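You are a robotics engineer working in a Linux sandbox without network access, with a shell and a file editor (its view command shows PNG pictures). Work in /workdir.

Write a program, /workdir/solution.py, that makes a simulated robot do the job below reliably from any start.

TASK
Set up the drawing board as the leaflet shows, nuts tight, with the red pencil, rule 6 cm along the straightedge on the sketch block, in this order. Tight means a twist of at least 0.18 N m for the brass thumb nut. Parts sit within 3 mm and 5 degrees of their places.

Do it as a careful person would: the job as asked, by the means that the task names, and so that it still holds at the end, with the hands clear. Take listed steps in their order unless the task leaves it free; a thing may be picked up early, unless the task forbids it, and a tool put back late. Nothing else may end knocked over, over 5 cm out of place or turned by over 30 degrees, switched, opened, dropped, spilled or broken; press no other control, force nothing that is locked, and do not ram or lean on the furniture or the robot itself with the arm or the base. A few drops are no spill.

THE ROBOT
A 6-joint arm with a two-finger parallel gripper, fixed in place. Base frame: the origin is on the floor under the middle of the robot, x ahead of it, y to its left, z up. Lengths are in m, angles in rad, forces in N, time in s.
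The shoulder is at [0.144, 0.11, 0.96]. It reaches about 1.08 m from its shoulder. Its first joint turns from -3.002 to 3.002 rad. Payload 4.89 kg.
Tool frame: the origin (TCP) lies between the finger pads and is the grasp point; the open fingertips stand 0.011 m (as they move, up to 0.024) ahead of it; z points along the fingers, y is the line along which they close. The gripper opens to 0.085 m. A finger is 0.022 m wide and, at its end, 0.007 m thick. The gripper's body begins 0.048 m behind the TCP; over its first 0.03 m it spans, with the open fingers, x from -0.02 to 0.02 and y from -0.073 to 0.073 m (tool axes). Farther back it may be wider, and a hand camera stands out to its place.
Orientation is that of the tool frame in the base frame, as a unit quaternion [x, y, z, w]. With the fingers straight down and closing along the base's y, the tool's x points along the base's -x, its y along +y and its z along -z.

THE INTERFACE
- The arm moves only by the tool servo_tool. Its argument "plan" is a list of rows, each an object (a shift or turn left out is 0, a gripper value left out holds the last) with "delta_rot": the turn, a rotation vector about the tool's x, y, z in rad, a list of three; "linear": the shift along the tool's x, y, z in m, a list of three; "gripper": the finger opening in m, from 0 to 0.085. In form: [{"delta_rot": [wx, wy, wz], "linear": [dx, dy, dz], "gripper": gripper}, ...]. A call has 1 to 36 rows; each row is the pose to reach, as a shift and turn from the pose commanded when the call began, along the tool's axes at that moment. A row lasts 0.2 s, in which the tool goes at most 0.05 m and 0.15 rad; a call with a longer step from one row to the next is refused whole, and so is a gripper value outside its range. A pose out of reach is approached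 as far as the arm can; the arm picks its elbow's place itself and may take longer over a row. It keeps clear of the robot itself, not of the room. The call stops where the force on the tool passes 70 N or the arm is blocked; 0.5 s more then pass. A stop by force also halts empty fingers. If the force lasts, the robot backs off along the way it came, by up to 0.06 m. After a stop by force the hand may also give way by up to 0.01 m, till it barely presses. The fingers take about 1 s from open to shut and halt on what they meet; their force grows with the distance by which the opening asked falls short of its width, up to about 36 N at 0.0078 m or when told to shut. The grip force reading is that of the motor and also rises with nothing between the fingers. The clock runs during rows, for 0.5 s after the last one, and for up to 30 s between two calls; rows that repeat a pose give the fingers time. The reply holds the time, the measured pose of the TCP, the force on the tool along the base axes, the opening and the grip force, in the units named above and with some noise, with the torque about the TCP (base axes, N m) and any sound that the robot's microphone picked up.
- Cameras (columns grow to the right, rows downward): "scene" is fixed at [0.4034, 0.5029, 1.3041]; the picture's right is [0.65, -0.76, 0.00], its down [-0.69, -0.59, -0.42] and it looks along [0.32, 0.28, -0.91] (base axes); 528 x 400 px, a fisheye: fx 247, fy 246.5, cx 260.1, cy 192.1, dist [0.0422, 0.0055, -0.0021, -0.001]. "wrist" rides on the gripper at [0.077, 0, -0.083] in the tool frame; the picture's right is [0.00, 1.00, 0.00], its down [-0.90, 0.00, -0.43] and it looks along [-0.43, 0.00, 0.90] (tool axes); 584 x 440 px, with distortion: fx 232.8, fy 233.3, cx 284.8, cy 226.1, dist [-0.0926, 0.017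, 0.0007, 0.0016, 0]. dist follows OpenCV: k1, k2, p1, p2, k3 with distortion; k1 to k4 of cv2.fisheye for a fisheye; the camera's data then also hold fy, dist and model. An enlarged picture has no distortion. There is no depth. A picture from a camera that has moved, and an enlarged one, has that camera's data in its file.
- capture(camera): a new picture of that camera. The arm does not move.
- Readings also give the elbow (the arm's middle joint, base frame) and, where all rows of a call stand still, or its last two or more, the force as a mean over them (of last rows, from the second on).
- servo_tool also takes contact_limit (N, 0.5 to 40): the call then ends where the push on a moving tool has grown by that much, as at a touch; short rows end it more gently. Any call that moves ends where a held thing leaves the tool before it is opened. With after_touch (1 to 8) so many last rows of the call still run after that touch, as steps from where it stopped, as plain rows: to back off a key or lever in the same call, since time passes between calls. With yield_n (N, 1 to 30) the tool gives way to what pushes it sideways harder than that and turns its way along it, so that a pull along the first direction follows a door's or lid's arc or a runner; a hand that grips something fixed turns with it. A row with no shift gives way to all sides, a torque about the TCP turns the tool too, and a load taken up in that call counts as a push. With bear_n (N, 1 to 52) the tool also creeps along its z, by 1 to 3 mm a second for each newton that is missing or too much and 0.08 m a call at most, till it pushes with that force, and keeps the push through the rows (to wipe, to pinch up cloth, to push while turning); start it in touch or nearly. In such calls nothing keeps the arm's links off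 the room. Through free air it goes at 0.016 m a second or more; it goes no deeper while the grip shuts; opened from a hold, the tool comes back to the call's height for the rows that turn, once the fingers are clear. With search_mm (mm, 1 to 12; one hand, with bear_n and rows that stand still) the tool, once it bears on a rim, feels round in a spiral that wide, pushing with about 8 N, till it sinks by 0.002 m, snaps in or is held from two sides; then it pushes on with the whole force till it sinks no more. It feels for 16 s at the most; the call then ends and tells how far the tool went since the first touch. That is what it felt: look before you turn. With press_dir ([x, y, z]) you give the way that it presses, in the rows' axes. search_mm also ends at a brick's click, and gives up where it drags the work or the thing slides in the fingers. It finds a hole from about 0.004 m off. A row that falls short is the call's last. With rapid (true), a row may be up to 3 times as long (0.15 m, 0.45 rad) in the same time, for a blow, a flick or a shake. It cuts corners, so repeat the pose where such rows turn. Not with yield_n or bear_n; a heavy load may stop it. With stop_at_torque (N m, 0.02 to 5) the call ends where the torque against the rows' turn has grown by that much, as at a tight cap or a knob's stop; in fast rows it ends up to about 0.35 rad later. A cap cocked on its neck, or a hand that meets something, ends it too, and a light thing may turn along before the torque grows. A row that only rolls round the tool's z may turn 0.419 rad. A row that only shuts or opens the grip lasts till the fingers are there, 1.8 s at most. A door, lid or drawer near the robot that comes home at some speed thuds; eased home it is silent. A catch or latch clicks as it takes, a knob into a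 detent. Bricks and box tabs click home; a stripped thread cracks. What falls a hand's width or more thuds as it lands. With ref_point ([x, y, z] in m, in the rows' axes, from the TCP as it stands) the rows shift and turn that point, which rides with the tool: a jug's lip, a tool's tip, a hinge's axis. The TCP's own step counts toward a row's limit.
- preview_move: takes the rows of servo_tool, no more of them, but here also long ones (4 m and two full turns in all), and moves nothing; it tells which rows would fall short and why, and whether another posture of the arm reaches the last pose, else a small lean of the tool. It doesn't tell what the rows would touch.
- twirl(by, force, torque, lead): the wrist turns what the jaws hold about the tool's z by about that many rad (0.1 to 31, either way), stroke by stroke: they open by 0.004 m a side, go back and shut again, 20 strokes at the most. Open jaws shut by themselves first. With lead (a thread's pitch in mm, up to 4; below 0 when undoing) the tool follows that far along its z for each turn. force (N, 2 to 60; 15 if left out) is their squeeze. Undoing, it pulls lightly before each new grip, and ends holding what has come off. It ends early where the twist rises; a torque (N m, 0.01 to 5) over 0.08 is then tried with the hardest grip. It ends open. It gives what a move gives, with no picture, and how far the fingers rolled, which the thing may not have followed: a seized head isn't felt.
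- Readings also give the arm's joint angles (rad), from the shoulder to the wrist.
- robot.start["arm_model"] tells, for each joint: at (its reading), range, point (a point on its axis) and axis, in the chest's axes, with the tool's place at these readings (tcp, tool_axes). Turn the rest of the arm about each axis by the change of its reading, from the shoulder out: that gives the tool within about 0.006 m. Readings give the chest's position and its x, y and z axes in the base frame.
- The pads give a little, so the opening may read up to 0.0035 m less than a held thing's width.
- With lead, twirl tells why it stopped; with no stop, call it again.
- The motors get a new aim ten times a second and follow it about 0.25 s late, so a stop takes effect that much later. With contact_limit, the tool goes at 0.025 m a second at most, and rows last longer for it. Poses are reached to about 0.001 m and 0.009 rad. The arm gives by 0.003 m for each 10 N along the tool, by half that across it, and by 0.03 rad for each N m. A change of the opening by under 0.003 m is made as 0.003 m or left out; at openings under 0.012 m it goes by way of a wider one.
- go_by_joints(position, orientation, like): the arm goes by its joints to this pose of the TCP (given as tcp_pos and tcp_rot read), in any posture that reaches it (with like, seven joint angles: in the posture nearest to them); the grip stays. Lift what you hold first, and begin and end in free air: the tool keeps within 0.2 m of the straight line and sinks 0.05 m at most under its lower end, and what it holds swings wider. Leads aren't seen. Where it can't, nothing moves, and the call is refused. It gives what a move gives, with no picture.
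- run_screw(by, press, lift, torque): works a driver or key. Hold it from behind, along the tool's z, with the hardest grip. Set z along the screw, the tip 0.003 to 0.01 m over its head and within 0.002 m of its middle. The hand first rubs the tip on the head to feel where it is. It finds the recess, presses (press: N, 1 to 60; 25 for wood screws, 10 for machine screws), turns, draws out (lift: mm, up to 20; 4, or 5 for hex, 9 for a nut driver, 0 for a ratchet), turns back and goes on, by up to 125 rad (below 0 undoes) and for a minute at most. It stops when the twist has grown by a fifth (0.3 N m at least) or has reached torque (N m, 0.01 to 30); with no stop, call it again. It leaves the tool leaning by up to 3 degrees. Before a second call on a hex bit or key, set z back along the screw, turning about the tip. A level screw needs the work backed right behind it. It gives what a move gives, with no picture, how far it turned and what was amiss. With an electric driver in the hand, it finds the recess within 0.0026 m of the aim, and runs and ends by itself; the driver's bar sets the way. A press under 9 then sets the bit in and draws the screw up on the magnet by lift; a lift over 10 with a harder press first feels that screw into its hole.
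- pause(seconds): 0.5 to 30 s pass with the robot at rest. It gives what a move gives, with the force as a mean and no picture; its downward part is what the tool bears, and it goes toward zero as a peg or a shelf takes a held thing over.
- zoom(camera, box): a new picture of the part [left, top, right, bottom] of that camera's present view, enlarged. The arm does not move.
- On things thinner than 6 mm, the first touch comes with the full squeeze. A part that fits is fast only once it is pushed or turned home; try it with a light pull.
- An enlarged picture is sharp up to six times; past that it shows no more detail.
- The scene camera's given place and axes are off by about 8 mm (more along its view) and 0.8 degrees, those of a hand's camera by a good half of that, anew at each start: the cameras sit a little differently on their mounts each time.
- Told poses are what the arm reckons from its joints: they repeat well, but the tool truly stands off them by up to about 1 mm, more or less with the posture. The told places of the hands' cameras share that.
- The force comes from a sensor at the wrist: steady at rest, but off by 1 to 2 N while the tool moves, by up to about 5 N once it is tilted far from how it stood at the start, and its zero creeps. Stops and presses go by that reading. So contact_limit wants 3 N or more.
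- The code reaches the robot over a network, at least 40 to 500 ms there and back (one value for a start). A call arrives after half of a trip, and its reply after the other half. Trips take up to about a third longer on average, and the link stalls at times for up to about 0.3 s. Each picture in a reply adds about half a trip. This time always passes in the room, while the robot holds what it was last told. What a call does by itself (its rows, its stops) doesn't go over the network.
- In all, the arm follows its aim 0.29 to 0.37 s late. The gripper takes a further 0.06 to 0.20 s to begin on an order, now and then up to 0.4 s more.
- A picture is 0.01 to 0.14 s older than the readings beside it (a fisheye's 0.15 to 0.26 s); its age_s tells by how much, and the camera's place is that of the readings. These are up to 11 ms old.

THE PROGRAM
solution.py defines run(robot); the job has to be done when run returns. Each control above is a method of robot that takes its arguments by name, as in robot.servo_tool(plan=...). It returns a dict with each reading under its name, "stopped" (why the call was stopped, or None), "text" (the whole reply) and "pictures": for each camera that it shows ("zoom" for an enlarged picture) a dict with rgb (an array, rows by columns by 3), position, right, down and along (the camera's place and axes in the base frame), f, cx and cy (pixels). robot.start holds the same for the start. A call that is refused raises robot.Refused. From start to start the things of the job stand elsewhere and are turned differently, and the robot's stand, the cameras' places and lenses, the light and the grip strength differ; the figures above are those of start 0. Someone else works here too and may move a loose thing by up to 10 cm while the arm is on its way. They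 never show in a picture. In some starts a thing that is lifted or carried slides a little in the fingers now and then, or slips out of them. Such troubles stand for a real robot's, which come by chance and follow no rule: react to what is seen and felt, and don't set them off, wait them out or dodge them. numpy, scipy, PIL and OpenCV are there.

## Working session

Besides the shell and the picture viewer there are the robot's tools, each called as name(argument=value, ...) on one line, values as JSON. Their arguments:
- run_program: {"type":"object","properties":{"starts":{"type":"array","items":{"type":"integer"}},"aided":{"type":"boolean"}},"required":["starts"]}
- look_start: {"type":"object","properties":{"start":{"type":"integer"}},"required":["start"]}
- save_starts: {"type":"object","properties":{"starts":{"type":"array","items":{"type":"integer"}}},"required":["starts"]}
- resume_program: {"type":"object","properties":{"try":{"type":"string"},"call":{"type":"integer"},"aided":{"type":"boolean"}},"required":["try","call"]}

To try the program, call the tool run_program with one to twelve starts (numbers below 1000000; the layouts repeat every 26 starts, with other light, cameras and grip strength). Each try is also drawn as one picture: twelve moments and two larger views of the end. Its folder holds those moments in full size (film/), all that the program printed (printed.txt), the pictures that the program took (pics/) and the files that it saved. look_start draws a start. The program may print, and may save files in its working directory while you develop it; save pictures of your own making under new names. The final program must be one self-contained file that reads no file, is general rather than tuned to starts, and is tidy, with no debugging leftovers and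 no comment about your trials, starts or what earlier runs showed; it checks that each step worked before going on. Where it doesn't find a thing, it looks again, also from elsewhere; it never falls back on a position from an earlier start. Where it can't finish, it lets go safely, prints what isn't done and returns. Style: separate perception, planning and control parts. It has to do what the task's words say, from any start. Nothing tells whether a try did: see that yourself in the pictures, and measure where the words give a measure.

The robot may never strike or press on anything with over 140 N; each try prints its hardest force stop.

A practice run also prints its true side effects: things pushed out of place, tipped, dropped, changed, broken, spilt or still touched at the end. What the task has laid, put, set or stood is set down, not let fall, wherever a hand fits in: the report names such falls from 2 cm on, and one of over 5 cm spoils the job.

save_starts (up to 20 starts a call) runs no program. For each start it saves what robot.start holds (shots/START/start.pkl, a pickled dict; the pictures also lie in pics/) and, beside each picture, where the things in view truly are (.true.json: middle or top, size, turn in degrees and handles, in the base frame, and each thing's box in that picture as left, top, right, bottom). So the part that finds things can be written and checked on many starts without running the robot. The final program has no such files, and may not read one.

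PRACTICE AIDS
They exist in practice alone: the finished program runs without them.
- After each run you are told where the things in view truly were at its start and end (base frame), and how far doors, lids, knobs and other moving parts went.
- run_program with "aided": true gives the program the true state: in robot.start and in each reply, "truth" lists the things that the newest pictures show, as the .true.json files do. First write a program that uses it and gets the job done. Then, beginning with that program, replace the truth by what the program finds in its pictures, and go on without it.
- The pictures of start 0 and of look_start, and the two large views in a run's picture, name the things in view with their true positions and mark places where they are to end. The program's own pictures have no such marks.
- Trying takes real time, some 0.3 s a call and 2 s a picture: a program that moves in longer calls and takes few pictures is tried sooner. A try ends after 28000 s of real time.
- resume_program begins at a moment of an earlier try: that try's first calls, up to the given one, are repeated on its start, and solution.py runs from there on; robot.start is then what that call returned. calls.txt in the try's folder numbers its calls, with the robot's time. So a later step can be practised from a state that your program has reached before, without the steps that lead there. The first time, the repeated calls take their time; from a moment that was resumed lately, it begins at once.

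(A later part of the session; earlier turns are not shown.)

```bash
cd /workdir && cat src/d_plan.py src/e_control.py
```

```text
# ======================================================================================
# Planning
# ======================================================================================

class Reach:
    """Which poses the arm can take, from the lengths of its links."""

    def __init__(self, start):
        model = start['arm_model']
        base, shoulder, _, elbow, wrist, bend, flange = np.array(model['point']) + start['chest position']
        sideways = np.array(model['axis'][1])
        links = [np.linalg.norm(np.cross(b - a, sideways)) for a, b in ((shoulder, elbow), (elbow, wrist))]
        self.base, self.length = base, sum(links) - 0.012
        self.offset, self.step = (bend - base) @ sideways, (flange - bend) @ np.array(model['axis'][5])
        self.most_roll = model['range'][6][1] - 0.045
        self.hand = (np.array(model['tcp']) + start['chest position'] - bend) @ np.array(model['axis'][6])

    def bearing(self, tool):
        """The first joint's angle at a pose."""
        x, y, _ = tool[:3, 3] - self.hand * tool[:3, 2] - self.base
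        return np.arctan2(y, x) - np.arcsin(self.offset / max(np.hypot(x, y), 2 * self.offset))

    def yaw(self, tool):
        """The hand's yaw, counted on from the middle of the wrist's range."""
        return self.bearing(tool) + wrap(tool_yaw(tool) - self.bearing(tool))

    def allows(self, tool):
        """Whether the wrist is within the arm's length at a pose, and the last joint within its range."""
        bearing = self.bearing(tool)
        sideways, yaw = rot(UP * bearing) @ EY, self.yaw(tool) - bearing
        bend = unit(np.cross(tool[:3, 2], sideways))
        wrist = tool[:3, 3] - self.hand * tool[:3, 2] - self.base - self.offset * sideways - abs(self.step) * bend
        roll = yaw + wrap(np.arctan2(-bend @ tool[:3, 1], -bend @ tool[:3, 0]) - yaw)
        return 0.2 < np.linalg.norm(wrist) < self.length and max(abs(yaw), abs(roll)) < self.most_roll

    def drawn_in(self, tool):
        """The pose, shifted towards the robot till it is in reach."""
        inward = unit((self.base - tool[:3, 3]) * (1, 1, 0))
        return next((T for T in (shifted(tool, inward * d) for d in np.arange(0, 0.3, 0.01)) if self.allows(T)), tool)

    def between(self, start, end, stride, swivel):
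        """Poses on the straight way to another, starting and ending softly, the wrist within its range."""
        a, b = (np.r_[T[:3, 3], self.yaw(T), tool_tilt(T)] for T in (start, end))
        change = b - a
        count = max(np.linalg.norm(change[:3]) / stride, (abs(change[3]) + np.linalg.norm(change[4:])) / swivel)
        t = np.linspace(0, 1, int(1.5 * count) + 2)[1:, None]
        return [pose(x[:3], tool_turn(x[3], x[4:])) for x in a + change * t * t * (3 - 2 * t)]


def backed(tool, by):
    return shifted(tool, -by * tool[:3, 2])


def slope(tool):
    """The angle between the fingers and straight down."""
    return np.arctan2(np.hypot(*tool[:2, 2]), -tool[2, 2])


def clearance(things, points, within=0.02):
    for thing in things:
        within = thing.distance(points, within)
    return within


def elbow_room(things, points):
    """How far each point is from whatever stands higher than the points do."""
    room = np.full(len(points), 0.3)
    for thing in things:
        for piece in thing.shape.solids:
            if apply(thing.at, piece.corners)[:, 2].max() > points[:, 2].min():
                room = np.minimum(room, piece.distance(apply(inverse(thing.at), points)))
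    return room


def squared_up(thing):
    """A round thing's pose, turned about its own axis so that its y is level."""
    if not thing.shape.is_round:
        return thing.at
    axis = thing.at[:3, 2]
    level = unit(np.cross(UP, axis)) if np.hypot(*axis[:2]) > 0.06 else unit(np.cross(axis, EX))
    return pose(thing.at[:3, 3], np.c_[np.cross(level, axis), level, axis])


def spun(at):
    """A pose in each of 24 turns about its own z."""
    return [at @ level_pose((0, 0, 0), yaw) for yaw in np.arange(24) * np.pi / 12]


def side_grasps(shape, pitches, asides):
    """Poses of the tool that grip a thing across its width, each with what speaks against it."""
    tip, found = fingertip(shape.width), []
    for pitch, aside, (rank, (point, bite)) in itertools.product(np.radians(pitches), asides, enumerate(shape.holds)):
        turn = rot(UP * (0 if shape.is_round else np.pi / 2)) @ FINGERS_DOWN @ rot(EY * pitch)
        tool = pose(point + turn @ (aside, 0, bite - tip), turn)
        x, _, z = apply(inverse(tool), shape.face).T
        under_pads = np.sum((np.abs(x) < 0.0105) & (z > -0.013) & (z < tip - 0.0005))
        found.append((tool, under_pads, 0.8 * abs(pitch) + 0.04 * rank + 8 * abs(point[1]) + 40 * abs(aside)))
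    most = max(under_pads for tool, under_pads, _ in found if slope(tool) < 0.01)
    least = 4 if shape.is_round else 0.3 * most
    return [(tool, cost + max(0, 1 - under_pads / most)) for tool, under_pads, cost in found if under_pads >= least]


def end_grasps(shape, asides):
    """The same for a grip from end to end, which gets a small round thing away from a wall that it lies along."""
    return [(pose(UP * shape.height / 2, rot(EX * side * np.pi / 2)) @ pose((aside, 0, bite - fingertip(shape.height))),
             2.5 + 40 * abs(aside) - 100 * bite) for side in SIDES for aside in asides for bite in (0.0052, 0.003)]


@functools.cache
def grasps(shape):
    """All poses of the tool in a thing's frame, and what speaks against each."""
    asides = (0, 0.004, -0.004, 0.008, -0.008) if shape.is_round else (0,)
    found = side_grasps(shape, np.arange(-180, 180, 7.5), asides)
    if shape in (NUT, PEG):
        found += end_grasps(shape, asides)
    spins = spun(np.eye(4))[::1 if shape.is_round else 12]
    tools, costs = zip(*((spin @ tool, cost) for tool, cost in found for spin in spins))
    return np.array(tools), np.array(costs)


Transfer = collections.namedtuple('Transfer', 'grasp opening goal cost')
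HOVER, STEEPEST = 0.05, 1.0
KIT_FROM_BOARD = pose((0.035, -0.22, -BOARD_HEIGHT))
TURNING_SPOTS = [(0, 0, 0), (-0.1, -0.16, 0), (-0.08, 0.16, 0)]
LYING = [rot(UP * yaw) @ rot(EY * np.pi / 2) for yaw in np.arange(8) * np.pi / 4]


class Planner:
    """Chooses grasps, ways and places to look from, keeping clear of what the scene holds."""

    def __init__(self, reach, scene):
        self.reach, self.scene = reach, scene

    def obstacles(self, *but):
        kit = self.scene.all(KIT)
        table = kit[0].at if kit else self.scene.board @ KIT_FROM_BOARD
        return self.scene.without(*but) + [Thing(TABLE, table)]

    @property
    def travel_height(self):
        """The TCP's height at which the fingertips pass over a pencil that stands in its holder."""
        return self.scene.table_height + 0.2

    def crowding(self, tool, opening, thing, others):
        """What speaks against bringing the open hand to a thing at this pose; infinite if it does not fit."""
        if slope(tool) > STEEPEST or not all(self.reach.allows(backed(tool, d)) for d in (0, HOVER)):
            return np.inf
        hand, everything = hand_skin(opening), others + [thing]
        shut = apply(tool, hand_skin(thing.width(tool) + 0.006))
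        if min(clearance(everything, apply(tool, hand), 0.002), clearance(everything, shut, 0.002)) < 0.0014:
            return np.inf
        room = min(clearance(everything, apply(shifted(backed(tool, d), 0.005 * UP), hand), 0.006)
                   for d in (0, 0.015, 0.03, HOVER, 0.09))
        return np.inf if room < 0.0014 else 0.5 * slope(tool) + 3 * (1 - room / 0.006) ** 2

    def turn_cost(self, tool):
        return 0.06 * (self.reach.yaw(tool) - self.reach.bearing(tool)) ** 2

    def ruling_cost(self, tool, inward):
        """Fingers that close across the straightedge keep the pencil firmly against it."""
        return self.turn_cost(tool) + abs(tool[:3, 0] @ inward) if self.reach.allows(tool) else np.inf

    def best_goal(self, shape, grasp, goals, others):
        """Of the poses that a thing may be put at, the one that suits this grasp best, and its cost."""
        best = np.inf, None
        for goal in sorted(goals, key=lambda g: self.turn_cost(g @ grasp)):
            cost = self.turn_cost(goal @ grasp)
            if cost + 0.5 * slope(goal @ grasp) + 0.05 < best[0]:
                tool, thing = goal @ grasp, Thing(shape, goal)
                cost += self.crowding(tool, thing.width(tool) + 0.012, thing, others)
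                best = (cost, goal) if cost < best[0] else best
        return best

    def transfer(self, thing, choices, shunned=(), slack=0.05, others=None):
        """The best way to take a thing to a pose of the first choice that can be had, or None."""
        at, shape, others = squared_up(thing), thing.shape, others or self.obstacles(thing)
        tools, costs = grasps(shape)

        @functools.cache
        def taking(k):
            tool = at @ tools[k]
            cost, opening = min((self.crowding(tool, opening, thing, others), opening)
                                for opening in thing.width(tool) + np.array([0.014, 0.008]))
            return cost + self.turn_cost(tool) + sum(np.linalg.norm(tool - old) < 0.5 for old in shunned), opening

        for goals in choices:
            slopes = np.arccos(np.clip(-np.array([at, *goals])[:, 2, :3] @ tools[:, :3, 2].T, -1, 1))
            first, last = slopes[0], slopes[1:].min(0)
            bounds = np.where(np.maximum(first, last) < STEEPEST, costs + 0.5 * (first + last), np.inf)
            best, least = None, np.inf
            for k in np.argsort(bounds, kind='stable'):
                if bounds[k] >= least - slack:
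                    break
                cost, opening = taking(k)
                if costs[k] + cost + 0.5 * last[k] < least:
                    putting, goal = self.best_goal(shape, tools[k], goals, others)
                    if costs[k] + cost + putting < least:
                        least = costs[k] + cost + putting
                        best = Transfer(tools[k], opening, goal, least)
            if best:
                return best
        return None

    def resting_spots(self, thing, others):
        """Three spots of the mat, well apart, that are near a thing and leave room round it."""
        grid = box(*(np.arange(MAT.low[k], MAT.high[k], 0.01) for k in (0, 1)), [0])
        spots = apply(self.scene.one(KIT).at, grid)
        room = np.c_[(grid - MAT.low)[:, :2], (MAT.high - grid)[:, :2], elbow_room(others, spots + 0.004 * UP)].min(1)
        costs = np.linalg.norm(spots - thing.middle, axis=1) + 6 * np.maximum(0, thing.shape.size / 2 + 0.04 - room)
        for _ in range(3):
            spot = spots[costs.argmin()]
            costs[np.linalg.norm(spots - spot, axis=1) < 0.1] = np.inf
            yield spot

    def rests(self, thing):
        """Where a thing may be set down for the time being, the handiest first; each a choice of like poses."""
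        shape, others = thing.shape, self.obstacles(thing)
        if shape is PENCIL:
            yield spun(self.scene.holder)
        turns = {NUT: [np.eye(3), *LYING, rot(EX * np.pi)], PEG: [np.eye(3), *LYING], PENCIL: LYING}
        for spot, turn in itertools.product(self.resting_spots(thing, others),
                                            turns.get(shape, [rot(UP * heading(thing.at))])):
            corners = shape.corners @ turn.T
            spare = 0.004 if abs(turn[2, 2]) < 0.5 else 0
            at = pose(spot - np.r_[(corners.min(0) + corners.max(0))[:2] / 2, corners[:, 2].min() - spare], turn)
            if clearance(others, Thing(shape, shifted(at, 0.015 * UP)).skin) > 0.012:
                yield spun(at) if shape.is_round else [at]

    def stages(self, thing, goals):
        """Where to take a thing next: to its goal, else to a rest, first those from which it best gets there."""
        def prospect(k):
            onward = self.transfer(Thing(thing.shape, rests[k][0]), [goals], slack=0.5, others=self.obstacles(thing))
            return (onward.cost if onward else 20) + 0.15 * k

        yield goals
        if self.transfer(thing, [[squared_up(thing)]], slack=99):
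            rests = list(self.rests(thing))
            yield from (rests[k] for k in sorted(range(len(rests)), key=prospect))

    def raking(self, thing):
        """How shut fingers, pressed on a thing's top, roll it out of a tight place: their pose and stroke, or None."""
        others, hand, core = self.obstacles(thing), hand_skin(0), apply(thing.at, thing.shape.face) + 0.002 * UP
        before, top = elbow_room(others, core), thing.corners[:, 2].max()
        spots = core[np.linspace(0.1 * len(core), 0.9 * len(core), 5).astype(int)]
        options = []
        for yaw, lap in itertools.product(heading(squared_up(thing)) + np.arange(8) * np.pi / 4, np.arange(3, 19) / 1000):
            way = rot(UP * yaw) @ EX
            after = elbow_room(others, core + way * lap)
            gain = np.mean(np.minimum(after, 0.035) - np.minimum(before, 0.035))
            if gain > 0.0005 and after.min() > min(before.min(), thing.width() / 2) - 0.001:
                options += [(gain - 0.01 * np.linalg.norm(spot - thing.middle), 2 * lap * way,
                             pose(np.r_[spot[:2], top + fingertip(0)] + way * (0.011 - lap), tool_turn(yaw + turn)))
                            for spot in spots for turn in (0, np.pi)]
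        for _, stroke, tool in sorted(options, key=lambda option: -option[0]):
            stops = tool, shifted(tool, stroke / 2), shifted(tool, stroke), backed(tool, HOVER)
            if all(self.reach.allows(T) and clearance(others, apply(T, hand), 0.002) > 0.0013 for T in stops):
                return tool, stroke
        return None

    def lift(self, tool, load):
        """Where to take a thing first: just clear of all, straight up or back along the fingers if that is freer."""
        others, points = self.obstacles(), np.vstack([hand_skin(load.width()), load.skin])

        def room(way):
            return min(clearance(others, apply(shifted(tool, way * d), points), 0.004) for d in (0.012, 0.025))

        way = UP if slope(tool) < 0.05 or room(UP) >= room(-tool[:3, 2]) - 0.0005 else -tool[:3, 2]
        ups = [shifted(tool, way * height / way[2]) for height in np.arange(0.014, 0.08, 0.004)]
        return self.reach.drawn_in(next((T for T in ups if clearance(others, apply(T, load.skin)) > 0.01), ups[-1]))

    def route(self, start, end, opening, load):
        """The stops of a free way between two poses; without a load it passes over everything.

        A load that is to be stood up or laid down is turned before it is carried off.
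        """
        others = self.obstacles()
        points = np.vstack([hand_skin(round(opening, 3))[::2]] + ([load.skin] if load else []))
        wanted = min([0.012] + [clearance(others, apply(T, points)) - 0.001 for T in (start, end)])
        far = np.linalg.norm(end[:2, 3] - start[:2, 3]) > 0.02 or np.linalg.norm(end[:3, :3] - start[:3, :3]) > 0.2
        lowest = max(start[2, 3], end[2, 3], self.travel_height if far and not load else 0)
        tipping = load and abs(lean(start @ load.at) - lean(end @ load.at)) > 0.5
        spots = [start[:3, 3] if tipping else None, *apply(self.scene.board, TURNING_SPOTS)]
        options = itertools.product(np.arange(0, 0.2, 0.015), range(len(spots)), (False, True))
        best, most = None, -np.inf
        for rise, k, slanting in sorted(options, key=lambda o: o[0] + 0.04 * bool(o[1]) + 0.01 * o[2]):
            height = lowest + rise
            ups = [backed(T, (height - T[2, 3]) / np.cos(slope(T))) if slanting else shifted(T, UP * (height - T[2, 3]))
                   for T in (start, end)]
            turning = [] if spots[k] is None else [pose(np.r_[spots[k][:2], height], T[:3, :3]) for T in (start, end)]
            stops = [self.reach.drawn_in(T) for T in (ups[0], *turning, ups[1])] + [end]
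            room = 0.012
            for T in (T for a, b in zip([start] + stops, stops) for T in self.reach.between(a, b, 0.016, 0.13)):
                room = clearance(others, apply(T, points), room)
                if room <= most:
                    break
            if room >= wanted:
                return stops
            if room > most:
                best, most = stops, room
        if most < 0.001:
            raise Trouble('there is no free way')
        return best

    def lowered(self, way, opening, load):
        """The same way, let down as far as it stays free, so that the load could not fall far."""
        others, points = self.obstacles(), np.vstack([hand_skin(round(opening, 3))[::2], load.skin])
        margin = 0.01 + 0.04 * load.shape.size

        def least_height(tool):
            while (spare := clearance(others, apply(tool, points), margin + 0.03) - margin) > 0.002:
                tool = shifted(tool, -UP * spare)
            return tool[2, 3]

        heights = np.array([way[0][2, 3], *map(least_height, way[1:-1]), way[-1][2, 3]])
        apart = np.abs(np.subtract.outer(*[np.arange(len(way))] * 2))
        heights = (heights - 0.007 * np.maximum(apart - 1, 0)).max(1)
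        return [shifted(T, UP * min(0, height - T[2, 3])) for T, height in zip(way, heights)]

    def stand(self, mount, eye, points):
        """The pose of the tool with the camera at a place and these points in its free field."""
        yaw = np.arctan2(*(points.mean(0) - self.reach.base)[1::-1])
        toward = (points - eye) @ rot(UP * yaw)
        ahead = np.arctan2(toward[:, 0], -toward[:, 2])
        for most in (0.55, 0.35, 0.15, -0.05):
            turn = tool_turn(yaw, -rot(UP * yaw) @ EY * min(max(0, ahead.max() - most), ahead.min() + 0.27))
            tool = pose(eye - turn @ mount[:3, 3], turn)
            tool = shifted(tool, UP * max(0, self.travel_height - tool[2, 3]))
            if self.reach.allows(tool):
                break
        return tool

    def stands(self, mount, points, thing=None):
        """Three poses from which these points are seen well, far apart."""
        others, hand, found = self.obstacles(thing), hand_skin(0.085)[::3], []
        target = points.mean(0) if thing is None else thing.middle
        around = target + 0.012 * np.vstack([np.eye(3)[:2], -np.eye(3)[:2], UP]) + 0.004 * UP
        for radius, angle in [(0, 0), *itertools.product((0.08, 0.15, 0.24, 0.32), np.arange(12) * np.pi / 6)]:
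            eye = np.r_[target[:2] + radius * np.array([np.cos(angle), np.sin(angle)]), self.travel_height + 0.085]
            tool = self.stand(mount, eye, points)
            if self.reach.allows(tool) and clearance(others, apply(tool, hand)) > 0.015:
                found.append((tool, unit(eye - target), hidden(around, eye, others).mean() + 0.3 * slope(tool)
                              + 5 * max(0, radius - 0.15)))
        if len(found) < 3:
            raise Trouble('there is no place to look from')
        best = max(itertools.combinations(found, 3),
                   key=lambda c: np.linalg.norm(np.cross(c[1][1] - c[0][1], c[2][1] - c[0][1])) ** 0.5
                   - 0.5 * sum(option[2] for option in c))
        return [option[0] for option in best]


# ======================================================================================
# Control
# ======================================================================================

class Arm:
    """Moves, touches, grips and pictures. load is the thing held, in the tool frame."""

    def __init__(self, robot):
        self.robot, self.reach, self.eye, self.load = robot, Reach(robot.start), Eye(), None
        self.read(robot.start)
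        self.aim = self.pose
        self.last_view = View(robot.start['pictures']['wrist'], self.eye, self.pose, self.opening)
        self.mount = inverse(self.pose) @ self.last_view.told

    def call(self, name, **arguments):
        try:
            return getattr(self.robot, name)(**arguments)
        except self.robot.Refused as refusal:
            raise Trouble(f'a call was refused ({refusal})') from None

    def read(self, reply):
        self.pose = pose(reply['tcp_pos'], Rotation.from_quat(reply['tcp_rot']).as_matrix())
        self.opening, self.stopped = reply['grip_width'], reply['stopped'] or ''
        self.force = np.array(reply.get('mean force', reply['wrist_force']))
        return reply

    @property
    def held(self):
        return self.load.moved(self.pose)

    def send(self, rows, end, **options):
        """Runs rows that lead to a pose, and keeps track of what the arm aims at."""
        self.read(self.call('servo_tool', plan=rows, **options))
        lag = np.clip(end[:3, 3] - self.pose[:3, 3], -0.0006, 0.0006)
        twist = np.clip(rotvec(end[:3, :3] @ self.pose[:3, :3].T), -0.005, 0.005)
        self.aim = self.pose if self.stopped else pose(self.pose[:3, 3] + lag, rot(twist) @ self.pose[:3, :3])
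        if self.load and ('left the tool' in self.stopped or self.opening < self.load.width() - 0.005):
            name, self.load = self.load.shape.name, None
            raise Trouble(f'the {name} left the fingers')

    def follow(self, poses, **options):
        """Runs through poses, a row each, till the last one or a stop."""
        while poses:
            rows = []
            for step in (inverse(self.aim) @ T for T in poses[:36]):
                if rows and np.linalg.norm(rotvec(step[:3, :3])) > 2.5:
                    break
                rows.append(dict(linear=step[:3, 3].tolist(), delta_rot=rotvec(step[:3, :3]).tolist()))
            self.send(rows, poses[len(rows) - 1], **options)
            if self.stopped or np.linalg.norm(poses[len(rows) - 1][:3, 3] - self.pose[:3, 3]) > 0.004:
                return
            poses = poses[len(rows):]

    def way(self, *stops):
        """The rows of a move through these poses, slower with a load."""
        pace = (0.013, 0.08) if self.load else (0.042, 0.12)
        return [T for a, b in zip((self.aim, *stops), stops) for T in self.reach.between(a, b, *pace)]

    def run(self, way):
        """A move through free air."""
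        self.follow(way + way[-1:])
        if self.stopped or np.linalg.norm(way[-1][:3, 3] - self.pose[:3, 3]) > 0.006:
            raise Trouble(f'a move fell short ({self.stopped or "out of reach"})')

    def go(self, *stops):
        self.run(self.way(*stops))

    def settle(self, tool, point=(0, 0, 0)):
        """Brings a point that rides with the tool to its place as nearly as the arm can."""
        place, target = apply(tool, point), tool
        for _ in range(3):
            self.go(target)
            if np.abs(apply(self.pose, point) - place).max() < 0.0006 and (
                    np.linalg.norm(rotvec(tool[:3, :3] @ self.pose[:3, :3].T)) < 0.01):
                break
            target = pose(place - self.pose[:3, :3] @ point, tool[:3, :3])

    def touch(self, shift, force, stride=0.001):
        """A slow straight move. Tells whether it met something."""
        count = int(np.linalg.norm(shift) / stride) + 1
        self.follow([shifted(self.aim, shift * k / count) for k in range(1, count + 1)], contact_limit=force)
        return bool(self.stopped)

    def bear(self, poses, force, **options):
        """Runs through poses with a steady push downward."""
        self.follow(poses, bear_n=force, press_dir=(-UP @ self.pose[:3, :3]).tolist(), **options)

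    def feel_for_hole(self):
        """Bears on a rim and feels round till the load sinks in."""
        self.bear([self.aim] * 10, 6, search_mm=3)

    def grip(self, opening):
        self.send([dict(gripper=float(opening))], self.aim)

    def feel(self):
        """The force on the tool at rest."""
        self.read(self.call('pause', seconds=0.6))
        return self.force

    def roll(self, angle, **options):
        """Turns the hand about its own axis. Tells whether it went all the way."""
        parts = np.linspace(0, angle, int(abs(angle) / 0.4) + 2)[1:]
        self.send([dict(delta_rot=[0, 0, part]) for part in parts.tolist()],
                  self.aim @ level_pose((0, 0, 0), angle), **options)
        return not self.stopped

    def twirl(self, angle, torque):
        """Screws on what lies between the fingers. Tells whether the torque was reached."""
        self.read(self.call('twirl', by=angle, torque=torque, lead=1.0))
        self.aim = self.pose
        return 'torque asked' in self.stopped

    def rule(self, inward, along):
        """Feels for the paper and then for the edge beside the pencil's tip, and draws along that edge."""
        if not self.touch(-UP * 0.016, 3):
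            raise Trouble('the pencil does not meet the paper')
        self.go(shifted(self.aim, UP * 0.0013))
        free = self.feel()
        for _ in range(14):
            self.follow([shifted(self.aim, inward * 0.0007)] * 2)
            if (free - self.feel()) @ inward > 2:
                break
        else:
            raise Trouble('the pencil does not meet the straightedge')
        self.bear([self.aim] * 8, 3.5)
        self.bear([shifted(self.aim, along * min(1, k / 32)) for k in range(1, 35)], 3.5)
        self.go(shifted(self.aim, UP * 0.003 - inward * 0.001), shifted(self.aim, UP * 0.02 - inward * 0.004))

    def look(self):
        picture = self.call('capture', camera='wrist')['pictures']['wrist']
        self.last_view = View(picture, self.eye, self.pose, self.opening)
        return self.last_view

    def zoom(self, points):
        """A picture that just holds these points."""
        lens = self.last_view
        pixels = lens.project(apply(lens.told @ inverse(self.pose @ self.mount), points))
        share = max(1 / 6, *((np.ptp(pixels, axis=0) + 24) / lens.size))
        if share > 0.7:
            return self.look()
        corner = np.clip((pixels.min(0) + pixels.max(0) - share * lens.size) / 2, 0, (1 - share) * lens.size)
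        reply = self.call('zoom', camera='wrist', box=[int(v) for v in (*corner, *(corner + share * lens.size))])
        return View(reply['pictures']['zoom'], self.eye, self.pose, self.opening)
```

```bash
cd /workdir && cat src/f_job.py
```

```text
# ======================================================================================
# The job
# ======================================================================================

# A part's pose on the board, how far above that it meets what guides it, and how far off it may lie.
Place = collections.namedtuple('Place', 'at entry slack')

BLOCK_PLACE = Place(pose((STUD_X, 0, 0)), STUD_HEIGHT, 0.003)
NUT_PLACES = [Place(pose((STUD_X, s * STUD_OFFSET, STUD_HEIGHT - 0.005)), 0.005, 0.006) for s in SIDES]
STRAIGHTEDGE_PLACE = Place(pose((0, 0, PAPER_HEIGHT)), 0, 0.002)
PEG_PLACES = [Place(pose((0, s * LUG_OFFSET, PAPER_HEIGHT + LUG_HEIGHT - PIN_LENGTH)), PIN_LENGTH, 0.003)
              for s in SIDES]

NUDGES = [np.zeros(3)] + [rot(UP * (2 * np.pi * k / count + radius * 500)) @ EX * radius
                          for radius, count in ((0.0012, 5), (0.0023, 8)) for k in range(count)]
SURVEY = [(x, y) for x in (-0.06, 0.11) for y in (-0.32, -0.12, 0.1, 0.3)]
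OUTSKIRTS = [(0.03, -0.45), (-0.14, -0.22), (-0.14, 0), (-0.14, 0.22), (0.03, 0.45), (0.03, 0)]
LINE, TORQUE, ATTEMPTS = 0.06, 0.3, 12
MISHAPS = (Trouble, ValueError, cv2.error)


def details(thing):
    """The groups of points that are worth a close-up each."""
    pieces = thing.shape.pieces
    groups = [p.corners for p in pieces[2:4]] if thing.shape is STRAIGHTEDGE else [
        pieces[0].corners if thing.shape is BLOCK else thing.shape.corners]
    return [apply(thing.at, corners) for corners in groups]


class Job:
    def __init__(self, robot):
        self.arm = Arm(robot)
        self.scene = self.planner = self.source = None
        self.ruled = False

    # ---- Finding things ----

    def find_rings(self):
        """Looks round from above for the board's red rings. Gives the point between them."""
        height = self.arm.reach.base[2] + 0.12
        self.arm.go(self.arm.reach.drawn_in(shifted(self.arm.aim, UP * max(0, height - self.arm.aim[2, 3]))))
        for radius, bearing in itertools.product((0.58, 0.72), (0.45, 0.1, 0.8, -0.3, -0.7)):
            self.arm.go(pose(rot(UP * bearing) @ (radius, 0, height), tool_turn(0)))
            view = self.arm.look()
            found = ring_pair(view)
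            if found:
                return np.mean([view.on_level(outline, found[1]).mean(0) for outline in found[0]], axis=0)
        raise Trouble('the board is not to be seen')

    def find_board(self):
        """Looks at the rings with the hand turned and tilted, which tells the camera's seat as well."""
        middle, views = self.find_rings(), []
        for yaw, tilt, offset in ((0, (0, 0, 0), (-0.05, 0, 0.3)), (0, (0, -0.4, 0), (-0.13, 0, 0.26)),
                                  (0, (0, 0.3, 0), (0, 0, 0.28)), (0, (0.35, 0, 0), (-0.03, -0.09, 0.27)),
                                  (0, (-0.35, 0, 0), (-0.03, 0.09, 0.27)), (1.5, (0, 0, 0), (0, -0.03, 0.28)),
                                  (-1.5, (0, 0, 0), (0, 0.03, 0.28))):
            turn = tool_turn(yaw, tilt)
            self.arm.go(self.arm.reach.drawn_in(pose(middle + offset - turn @ self.arm.mount[:3, 3], turn)))
            views.append(self.arm.look())
        board, scatter = calibrate(self.arm.eye, views)
        if scatter > 0.0006:
            self.arm.eye.seat = np.eye(4)
            raise Trouble('the views of the board do not agree')
        balance(self.arm.eye, views, board)
        board = max((board @ level_pose((0, 0, 0), yaw) for yaw in (0, np.pi)),
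                    key=lambda at: support(views, Thing(BOARD, at)))
        self.scene = Scene(board)
        self.planner = Planner(self.arm.reach, self.scene)
        return True

    def travel(self, tool):
        arm = self.arm
        way = arm.way(*self.planner.route(arm.aim, tool, arm.opening, arm.load))
        arm.run(self.planner.lowered(way, arm.opening, arm.load) if arm.load else way)

    def look_from(self, tool):
        """A wide picture, with empty fingers spread out of the way."""
        self.travel(tool)
        if not self.arm.load and self.arm.opening < 0.08:
            self.arm.grip(0.085)
        return self.arm.look()

    def views_from(self, spots):
        """Wide pictures from above these spots of the board's plane, taken in a short round."""
        eyes = [apply(self.scene.board, (x, y, 0.29)) for x, y in spots]
        turn, views = tool_turn(heading(self.scene.board)), []
        while eyes:
            eye = eyes.pop(int(np.argmin([np.linalg.norm(e - self.arm.pose[:3, 3]) for e in eyes])))
            views.append(self.look_from(self.arm.reach.drawn_in(pose(eye - turn @ self.arm.mount[:3, 3], turn))))
        return views

    def close_ups(self, groups, thing=None):
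        """Enlarged pictures of groups of points from three sides, and a wide one from each."""
        stands, close, wide = self.planner.stands(self.arm.mount, np.vstack(groups), thing), [], []
        while stands:
            wide.append(self.look_from(stands.pop(int(np.argmin([np.linalg.norm(T - self.arm.pose) for T in stands])))))
            close += [self.arm.zoom(points) for points in groups]
        return close, wide

    def survey(self, shapes, near=None):
        """Looks for things, first round a point and then farther and farther off, till none is lacking."""
        spots, views = SURVEY, []
        if near is not None:
            spots = sorted(SURVEY, key=lambda spot: np.linalg.norm(apply(self.scene.board, (*spot, 0)) - near))
        for batch in ([spots] if near is None else [spots[:4], spots[4:]]) + [OUTSKIRTS]:
            views += self.views_from(batch)
            for spot, kinds in self.scene.update(views, shapes)[:5]:
                if self.scene.lacks(kinds):
                    self.scene.update(self.close_ups([spot + box(*[plus_minus(0.035)] * 3)])[0], kinds)
            if not self.scene.lacks(shapes):
                return

    def examine(self, thing):
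        """Measures a thing closely, and the board with it if it lies there."""
        close, wide = self.close_ups(details(thing), thing)
        if np.linalg.norm(thing.middle - self.scene.board[:3, 3]) < 0.15:
            self.follow_board(wide)
        return self.scene.measure(thing, close, wide)

    def follow_board(self, views):
        """Keeps the board's pose up to date; looks for it anew if it is not where it was."""
        held = [self.arm.held] if self.arm.load else []
        if self.scene.track_board(views, held):
            return True
        for view in self.views_from([(-0.05, 0)]):
            found = ring_pair(view)
            if found:
                a, b = (view.on_level(outline, self.scene.board[2, 3]).mean(0) for outline in found[0])
                yaw = heading(self.scene.board)
                yaw += wrap(2 * (np.arctan2(*(a - b)[1::-1]) - np.pi / 2 - yaw)) / 2
                self.scene.move_board(level_pose((a + b) / 2, yaw))
            self.scene.track_board([view], [self.arm.held] if self.arm.load else [])
        return False

    def regard_load(self):
        """Looks at how the thing sits in the fingers now."""
        held, axes = self.arm.held, self.arm.pose[:3, :3]
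        views = [self.arm.zoom(held.corners)]
        seen, share = fit(views, held, (), 0.007, (0.0008, 0.0004, 0.003), (0.002, 0.02, 0.002), axes)
        if share < 0.5:
            other, rival = max((fit(views, held.moved(pose(-UP * slide)), (), 0.012, (0.004, 0.0004, 0.006),
                                    (0.002, 0.3, 0.002), axes) for slide in (0, 0.008, 0.018)),
                               key=lambda result: result[1])
            seen, share = (other, rival) if rival > share + 0.12 else (seen, share)
        if share > 0.35:
            self.arm.load = seen.moved(inverse(self.arm.pose))

    # ---- Taking and putting ----

    def take(self, thing, plan):
        arm, others = self.arm, self.scene.without(thing)
        thing.at = squared_up(thing)
        if abs(arm.opening - plan.opening) > 0.002:
            arm.grip(plan.opening)
        self.travel(backed(thing.at @ plan.grasp, HOVER))
        seen, share = fit([arm.zoom(thing.corners)], thing, others, 0.004, (0.001, 0.001, 0.0002), (0.002, 0.002, 0.02))
        if share < 0.35:
            raise Trouble(f'the {thing.shape.name} is not where it was')
        if not thing.shape.is_round:
            thing.at = seen.at
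        thing.at = shifted(thing.at, seen.middle - thing.middle)
        tool = thing.at @ plan.grasp
        arm.settle(backed(tool, HOVER - 0.005), (0, 0, HOVER))
        way = tool[:3, 2]
        if arm.touch(way * ((tool[:3, 3] - arm.pose[:3, 3]) @ way), 5, 0.005):
            raise Trouble(f'the fingers met something on the way to the {thing.shape.name}')
        arm.grip(0)
        if abs(arm.opening - thing.width(tool)) > 0.003:
            raise Trouble(f'the fingers missed the {thing.shape.name}')
        load = thing.moved(inverse(arm.pose))
        across = load.at[:3, :3] @ plan.grasp[:3, 1]
        point = apply(load.at, plan.grasp[:3, 3] + plan.grasp[:3, 2] * 0.015)
        arm.load = load.moved(pose(point * (1, 0, 1), swing(across, EY)) @ pose(-point))
        self.scene.things, self.source = others, thing.at
        arm.go(self.planner.lift(arm.aim, arm.load))

    def rake(self, thing, tool, stroke):
        """Presses lightly on a thing's top and rolls it along."""
        arm = self.arm
        arm.grip(0)
        self.travel(backed(tool, HOVER))
        arm.settle(backed(tool, 0.035), (0, 0, HOVER))
        if arm.touch(-UP * 0.04, 3, 0.002) and abs(arm.pose[2, 3] - tool[2, 3]) < 0.003:
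            arm.bear([shifted(arm.aim, stroke * part) for part in np.linspace(-0.3, 1.1, 22).clip(0, 1)], 4)
            thing.at = shifted(thing.at, stroke / 2)
        arm.go(backed(arm.aim, HOVER))

    def tool_for(self, at):
        return at @ inverse(self.arm.load.at)

    def carry(self, at):
        self.travel(self.tool_for(at))
        self.regard_load()

    def sink(self, at, slack, press=True, search=False):
        """Lowers the load to a pose, feeling round where it catches; with press, till it bears there."""
        arm = self.arm

        def above():
            return arm.held.at[2, 3] - at[2, 3]

        for k, nudge in enumerate(NUDGES):
            arm.settle(self.tool_for(shifted(at, nudge + UP * above())), arm.load.at[:3, 3])
            met = arm.touch(-UP * (above() + (0.006 if press else 0)), 4)
            if met and above() > slack and search and k % 6 == 0:
                arm.feel_for_hole()
            if met and above() > slack:
                self.regard_load()
            if above() < slack and (met or not press):
                return
            arm.go(shifted(arm.aim, UP * 0.0035))
        raise Trouble(f'the {arm.load.shape.name} does not go home')

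    def put(self, goal, entry, mouth=None):
        """Sets the load down at a pose; entry is how deep it goes into what guides it, mouth where it enters."""
        first = goal if mouth is None else pose(np.r_[mouth[:2], goal[2, 3]], goal[:3, :3])
        self.arm.go(self.tool_for(shifted(first, UP * (entry + 0.006))))
        if mouth is not None:
            self.sink(shifted(first, UP * (entry - 0.007)), 0.002, press=False)
        self.sink(goal, 0.002 if entry < 0.01 else 0.004, search=entry > 0.003 and self.arm.load.shape in (NUT, PEG))
        self.release()

    def park(self, goal):
        """Carries the load to a rest and sets it down there."""
        entry = max(0, self.scene.floor_under(goal[:3, 3] + UP * HOLDER_HEIGHT) - goal[2, 3])
        self.carry(shifted(goal, UP * (entry + 0.015)))
        self.put(goal, entry)

    def release(self):
        arm, thing = self.arm, self.arm.held
        arm.load = None
        arm.grip(thing.width(arm.pose) + 0.012)
        self.scene.things.append(thing)
        arm.touch(-arm.pose[:3, 2] * 0.03, 8, 0.005)
        arm.go(arm.reach.drawn_in(backed(arm.aim, 0.03)))

    def set_aside(self):
        """Sets the load down where it is safe: at a rest, or else where it came from."""
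        load = self.arm.load
        for goals in itertools.chain(self.planner.rests(self.arm.held), [[self.source]]):
            _, goal = self.planner.best_goal(load.shape, inverse(load.at), goals, self.planner.obstacles())
            if goal is not None:
                return self.park(goal)
        raise Trouble(f'there is no room for the {load.shape.name}')

    def recover(self):
        """Gets the hand empty and clear after a mishap."""
        arm = self.arm

        def set_aside():
            arm.touch(UP * 0.03, 8, 0.005)
            self.set_aside()

        def set_down():
            arm.touch(-UP * 0.25, 4, 0.003)
            self.release()

        def back_off():
            arm.grip(min(0.085, arm.opening + 0.008))
            arm.touch(-arm.pose[:3, 2] * 0.04, 15, 0.005)
            arm.go(arm.reach.drawn_in(shifted(arm.aim, UP * max(0, self.planner.travel_height - arm.aim[2, 3]))))

        for action in (set_aside, set_aside, set_down, back_off):
            try:
                if self.scene and (arm.load or action is back_off):
                    action()
            except MISHAPS as mishap:
                print(f'While clearing up: {mishap}.')

    def insist(self, step, *args):
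        """Tries a step till it tells that it is done, clearing up after each mishap."""
        blocked = 0
        for _ in range(ATTEMPTS):
            try:
                if step(*args):
                    return
            except MISHAPS as mishap:
                print(f'Mishap: {mishap}.')
                self.recover()
                blocked += isinstance(mishap, Blocked)
                if blocked == 3:
                    raise Impasse(mishap) from None
        raise Impasse('it failed again and again')

    def locate(self, shape):
        """Looks anew for the loose things of a shape, and for the small things that may stand near them."""
        near = (self.scene.loose(shape) or self.scene.things)[0].middle
        self.survey({shape, NUT, PEG, PENCIL} if shape.is_round else {shape}, near)

    def fetch(self, shape, goals, tried):
        """Takes a loose thing in a grasp that suits one of the goals, and gives that goal.

        Where there is no such grasp, it sets the thing down better or rakes it free, and gives None.
        """
        loose = sorted(self.scene.loose(shape), key=lambda thing: np.linalg.norm(thing.middle - goals[0][:3, 3]))
        if not loose:
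            raise Blocked(f'no {shape.name} is to be seen')
        for thing in loose:
            self.examine(thing)
            plan = self.planner.transfer(thing, self.planner.stages(thing, goals), tried)
            if plan:
                tried.append(squared_up(thing) @ plan.grasp)
                self.take(thing, plan)
                return plan.goal if any(plan.goal is goal for goal in goals) else self.park(plan.goal)
        raking = self.planner.raking(loose[0]) if shape.is_round else None
        if not raking:
            raise Blocked(f'the hand does not get at the {shape.name}')
        return self.rake(loose[0], *raking)

    def seated(self, shape, place):
        """The thing that sits at a place, as a close look shows, or None."""
        for thing in self.scene.all(shape):
            if np.linalg.norm(thing.at[:3, 3] - apply(self.scene.board, place.at[:3, 3])) < 0.012:
                self.examine(thing)
                off = inverse(self.scene.board @ place.at) @ thing.at
                askew = 0 if shape.is_round else abs(np.sin(heading(off))) * np.abs(shape.corners[:, 1]).max()
                thing.fitted = np.linalg.norm(off[:2, 3]) + askew < place.slack and off[2, 3] < 0.0025 and lean(off) < 0.07
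                if thing.fitted:
                    return thing
        return None

    def sight_lug(self, goal):
        """Looks past the held peg at the lug over a goal. Gives its middle, and how far off that seems to lie."""
        ruler = self.scene.one(STRAIGHTEDGE)
        lug = min(details(ruler), key=lambda corners: np.linalg.norm(corners.mean(0) - goal[:3, 3]))
        seen, share = fit([self.arm.zoom(lug)], ruler, [self.arm.held], 0.003, (0.002, 0.002, 0.0001), 0.0002)
        off = (seen.middle - ruler.middle) * (1, 1, 0) * (share > 0.5)
        return lug.mean(0) + off, off

    def fit_part(self, shape, place, tried):
        """Gives the part that is seen to sit at a place; if there is none, puts one there and gives None."""
        thing = self.seated(shape, place)
        if not thing:
            self.locate(shape)
            thing = self.seated(shape, place)
        if thing:
            return thing
        goal = self.scene.board @ place.at
        if shape is STRAIGHTEDGE and self.scene.one(shape).at[:3, 0] @ goal[:3, 0] < 0:
            goal = goal @ level_pose((0, 0, 0), np.pi)
        goal = self.fetch(shape, spun(goal) if shape.is_round else [goal], tried)
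        if goal is not None:
            on_board = inverse(self.scene.board) @ goal
            self.carry(shifted(goal, UP * (place.entry + (0.016 if place.entry else 0.03))))
            if not self.follow_board([self.arm.look()]):
                self.carry(shifted(self.scene.board @ on_board, UP * (place.entry + 0.016)))
            goal, mouth = self.scene.board @ on_board, None
            if shape is PEG:
                mouth, off = self.sight_lug(goal)
                goal = shifted(goal, off)
            self.put(goal, place.entry, mouth)
        return None

    # ---- The steps ----

    def look_over_kit(self):
        self.survey({KIT, BLOCK, STRAIGHTEDGE, PENCIL, NUT, PEG})
        return not self.scene.lacks([KIT, PENCIL])

    def screw_on(self, place, tried):
        """Sets a nut on its stud, runs it down in long strokes and turns it home with a set torque."""
        nut = self.fit_part(NUT, place, tried)
        if not nut:
            return False
        arm, stroke = self.arm, 5.3
        seat = apply(self.scene.board, (*place.at[:2, 3], SPINE_HEIGHT))
        tool = pose(seat + UP * (0.007 + fingertip(NUT.width)), tool_turn(0))
        tool[:3, :3] = tool_turn(arm.reach.bearing(tool) + stroke / 2)
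        arm.grip(NUT.width + 0.012)
        self.travel(backed(tool, 0.03))
        arm.settle(backed(tool, 0.025), (0, 0, 0.04))
        if arm.touch(UP * (tool[2, 3] - arm.pose[2, 3]), 5, 0.005):
            raise Trouble('the fingers met something on the way to the nut')
        for _ in range(int((nut.at[2, 3] - seat[2] - 0.001) / 0.0008)):
            arm.grip(0)
            free = arm.roll(stroke, stop_at_torque=TORQUE / 2)
            arm.grip(NUT.width + 0.008)
            arm.roll(arm.reach.yaw(arm.aim) - arm.reach.yaw(tool))
            if not free:
                break
        arm.roll(stroke / 2)
        tight = any(arm.twirl(15, TORQUE) for _ in range(4))
        arm.grip(NUT.width + 0.012)
        arm.go(backed(arm.aim, 0.04))
        nut.at = shifted(nut.at, seat - nut.at[:3, 3])
        self.examine(nut)
        return tight and nut.at[2, 3] - seat[2] < 0.002 and lean(nut.at) < 0.1

    def push_in_peg(self, place, tried):
        """Puts a peg through a lug. As long as no peg holds the straightedge, that is laid again if need be."""
        if not any(peg.fitted or np.linalg.norm(peg.at[:3, 3] - apply(self.scene.board, place.at[:3, 3])) < 0.004
                   for peg in self.scene.all(PEG)):
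            self.insist(self.fit_part, STRAIGHTEDGE, STRAIGHTEDGE_PLACE, [])
        else:
            self.inspect_straightedge()
        return self.fit_part(PEG, place, tried)

    def inspect_straightedge(self):
        if self.scene.lacks([STRAIGHTEDGE]):
            self.locate(STRAIGHTEDGE)
        ruler = self.scene.one(STRAIGHTEDGE)
        self.examine(ruler)
        ruler.fitted = True
        return ruler

    def rule_line(self, tried):
        """Rules a line along the plate's edge that is away from the spine, unless a long enough one is seen there."""
        arm, ruler, board = self.arm, self.inspect_straightedge(), self.scene.board
        yaw = heading(board) + wrap(2 * (heading(ruler.at) - heading(board))) / 2
        edge = level_pose(np.r_[ruler.at[:2, 3], board[2, 3] + PAPER_HEIGHT], yaw) @ pose((-PLATE_HALF_WIDTH, 0, 0))
        if self.ruled:
            strip = apply(edge, box([0], plus_minus(0.06), [0]))
            self.look_from(self.planner.stand(arm.mount, apply(edge, (-0.1, 0, 0.25)), strip))
            drawn = line_length(arm.zoom(strip), edge)
            print(f'The line measures {drawn * 100:.1f} cm.')
            if drawn >= LINE:
                return True
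        length, inward = LINE + 0.004, edge[:3, 0]
        starts = spun(edge @ pose((-0.0045, -length / 2, 0)))
        self.locate(PENCIL)
        self.insist(self.return_pencil, [])
        if self.fetch(PENCIL, starts[::6], tried) is not None:
            start = min(starts, key=lambda at: self.planner.ruling_cost(self.tool_for(at), inward))
            self.carry(shifted(start, UP * 0.02))
            arm.settle(self.tool_for(shifted(start, UP * 0.008)), arm.load.at[:3, 3])
            arm.rule(inward, edge[:3, 1] * length)
            self.ruled = True
            self.set_aside()
        return False

    def return_pencil(self, tried):
        """Sees to it that the pencil stands in its holder."""
        if self.scene.lacks([PENCIL]):
            self.locate(PENCIL)
        pencil = self.scene.one(PENCIL)
        self.examine(pencil)
        if lean(pencil.at) < 0.1 and np.linalg.norm(pencil.at[:3, 3] - self.scene.holder[:3, 3]) < 0.01:
            return True
        if self.fetch(PENCIL, spun(self.scene.holder), tried) is not None:
            self.set_aside()
        return False

    def run(self):
        steps = [('finding the board', self.find_board),
                 ('looking over the kit', self.look_over_kit),
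                 ('the sketch block on the studs', self.fit_part, BLOCK, BLOCK_PLACE, []),
                 ('the first thumb nut tight', self.screw_on, NUT_PLACES[0], []),
                 ('the second thumb nut tight', self.screw_on, NUT_PLACES[1], []),
                 ('the straightedge over the ringed holes', self.fit_part, STRAIGHTEDGE, STRAIGHTEDGE_PLACE, []),
                 ('the first peg through its lug', self.push_in_peg, PEG_PLACES[0], []),
                 ('the second peg through its lug', self.push_in_peg, PEG_PLACES[1], []),
                 ('the ruled line', self.rule_line, []),
                 ('the pencil back in its holder', self.return_pencil, [])]
        for k, (_, *step) in enumerate(steps):
            try:
                self.insist(*step)
            except Impasse as impasse:
                print(f'Stopped: {impasse}. Not done: {"; ".join(name for name, *_ in steps[k:])}.')
                return
        print('The board is set up and the line is ruled.')


def run(robot):
    Job(robot).run()
```

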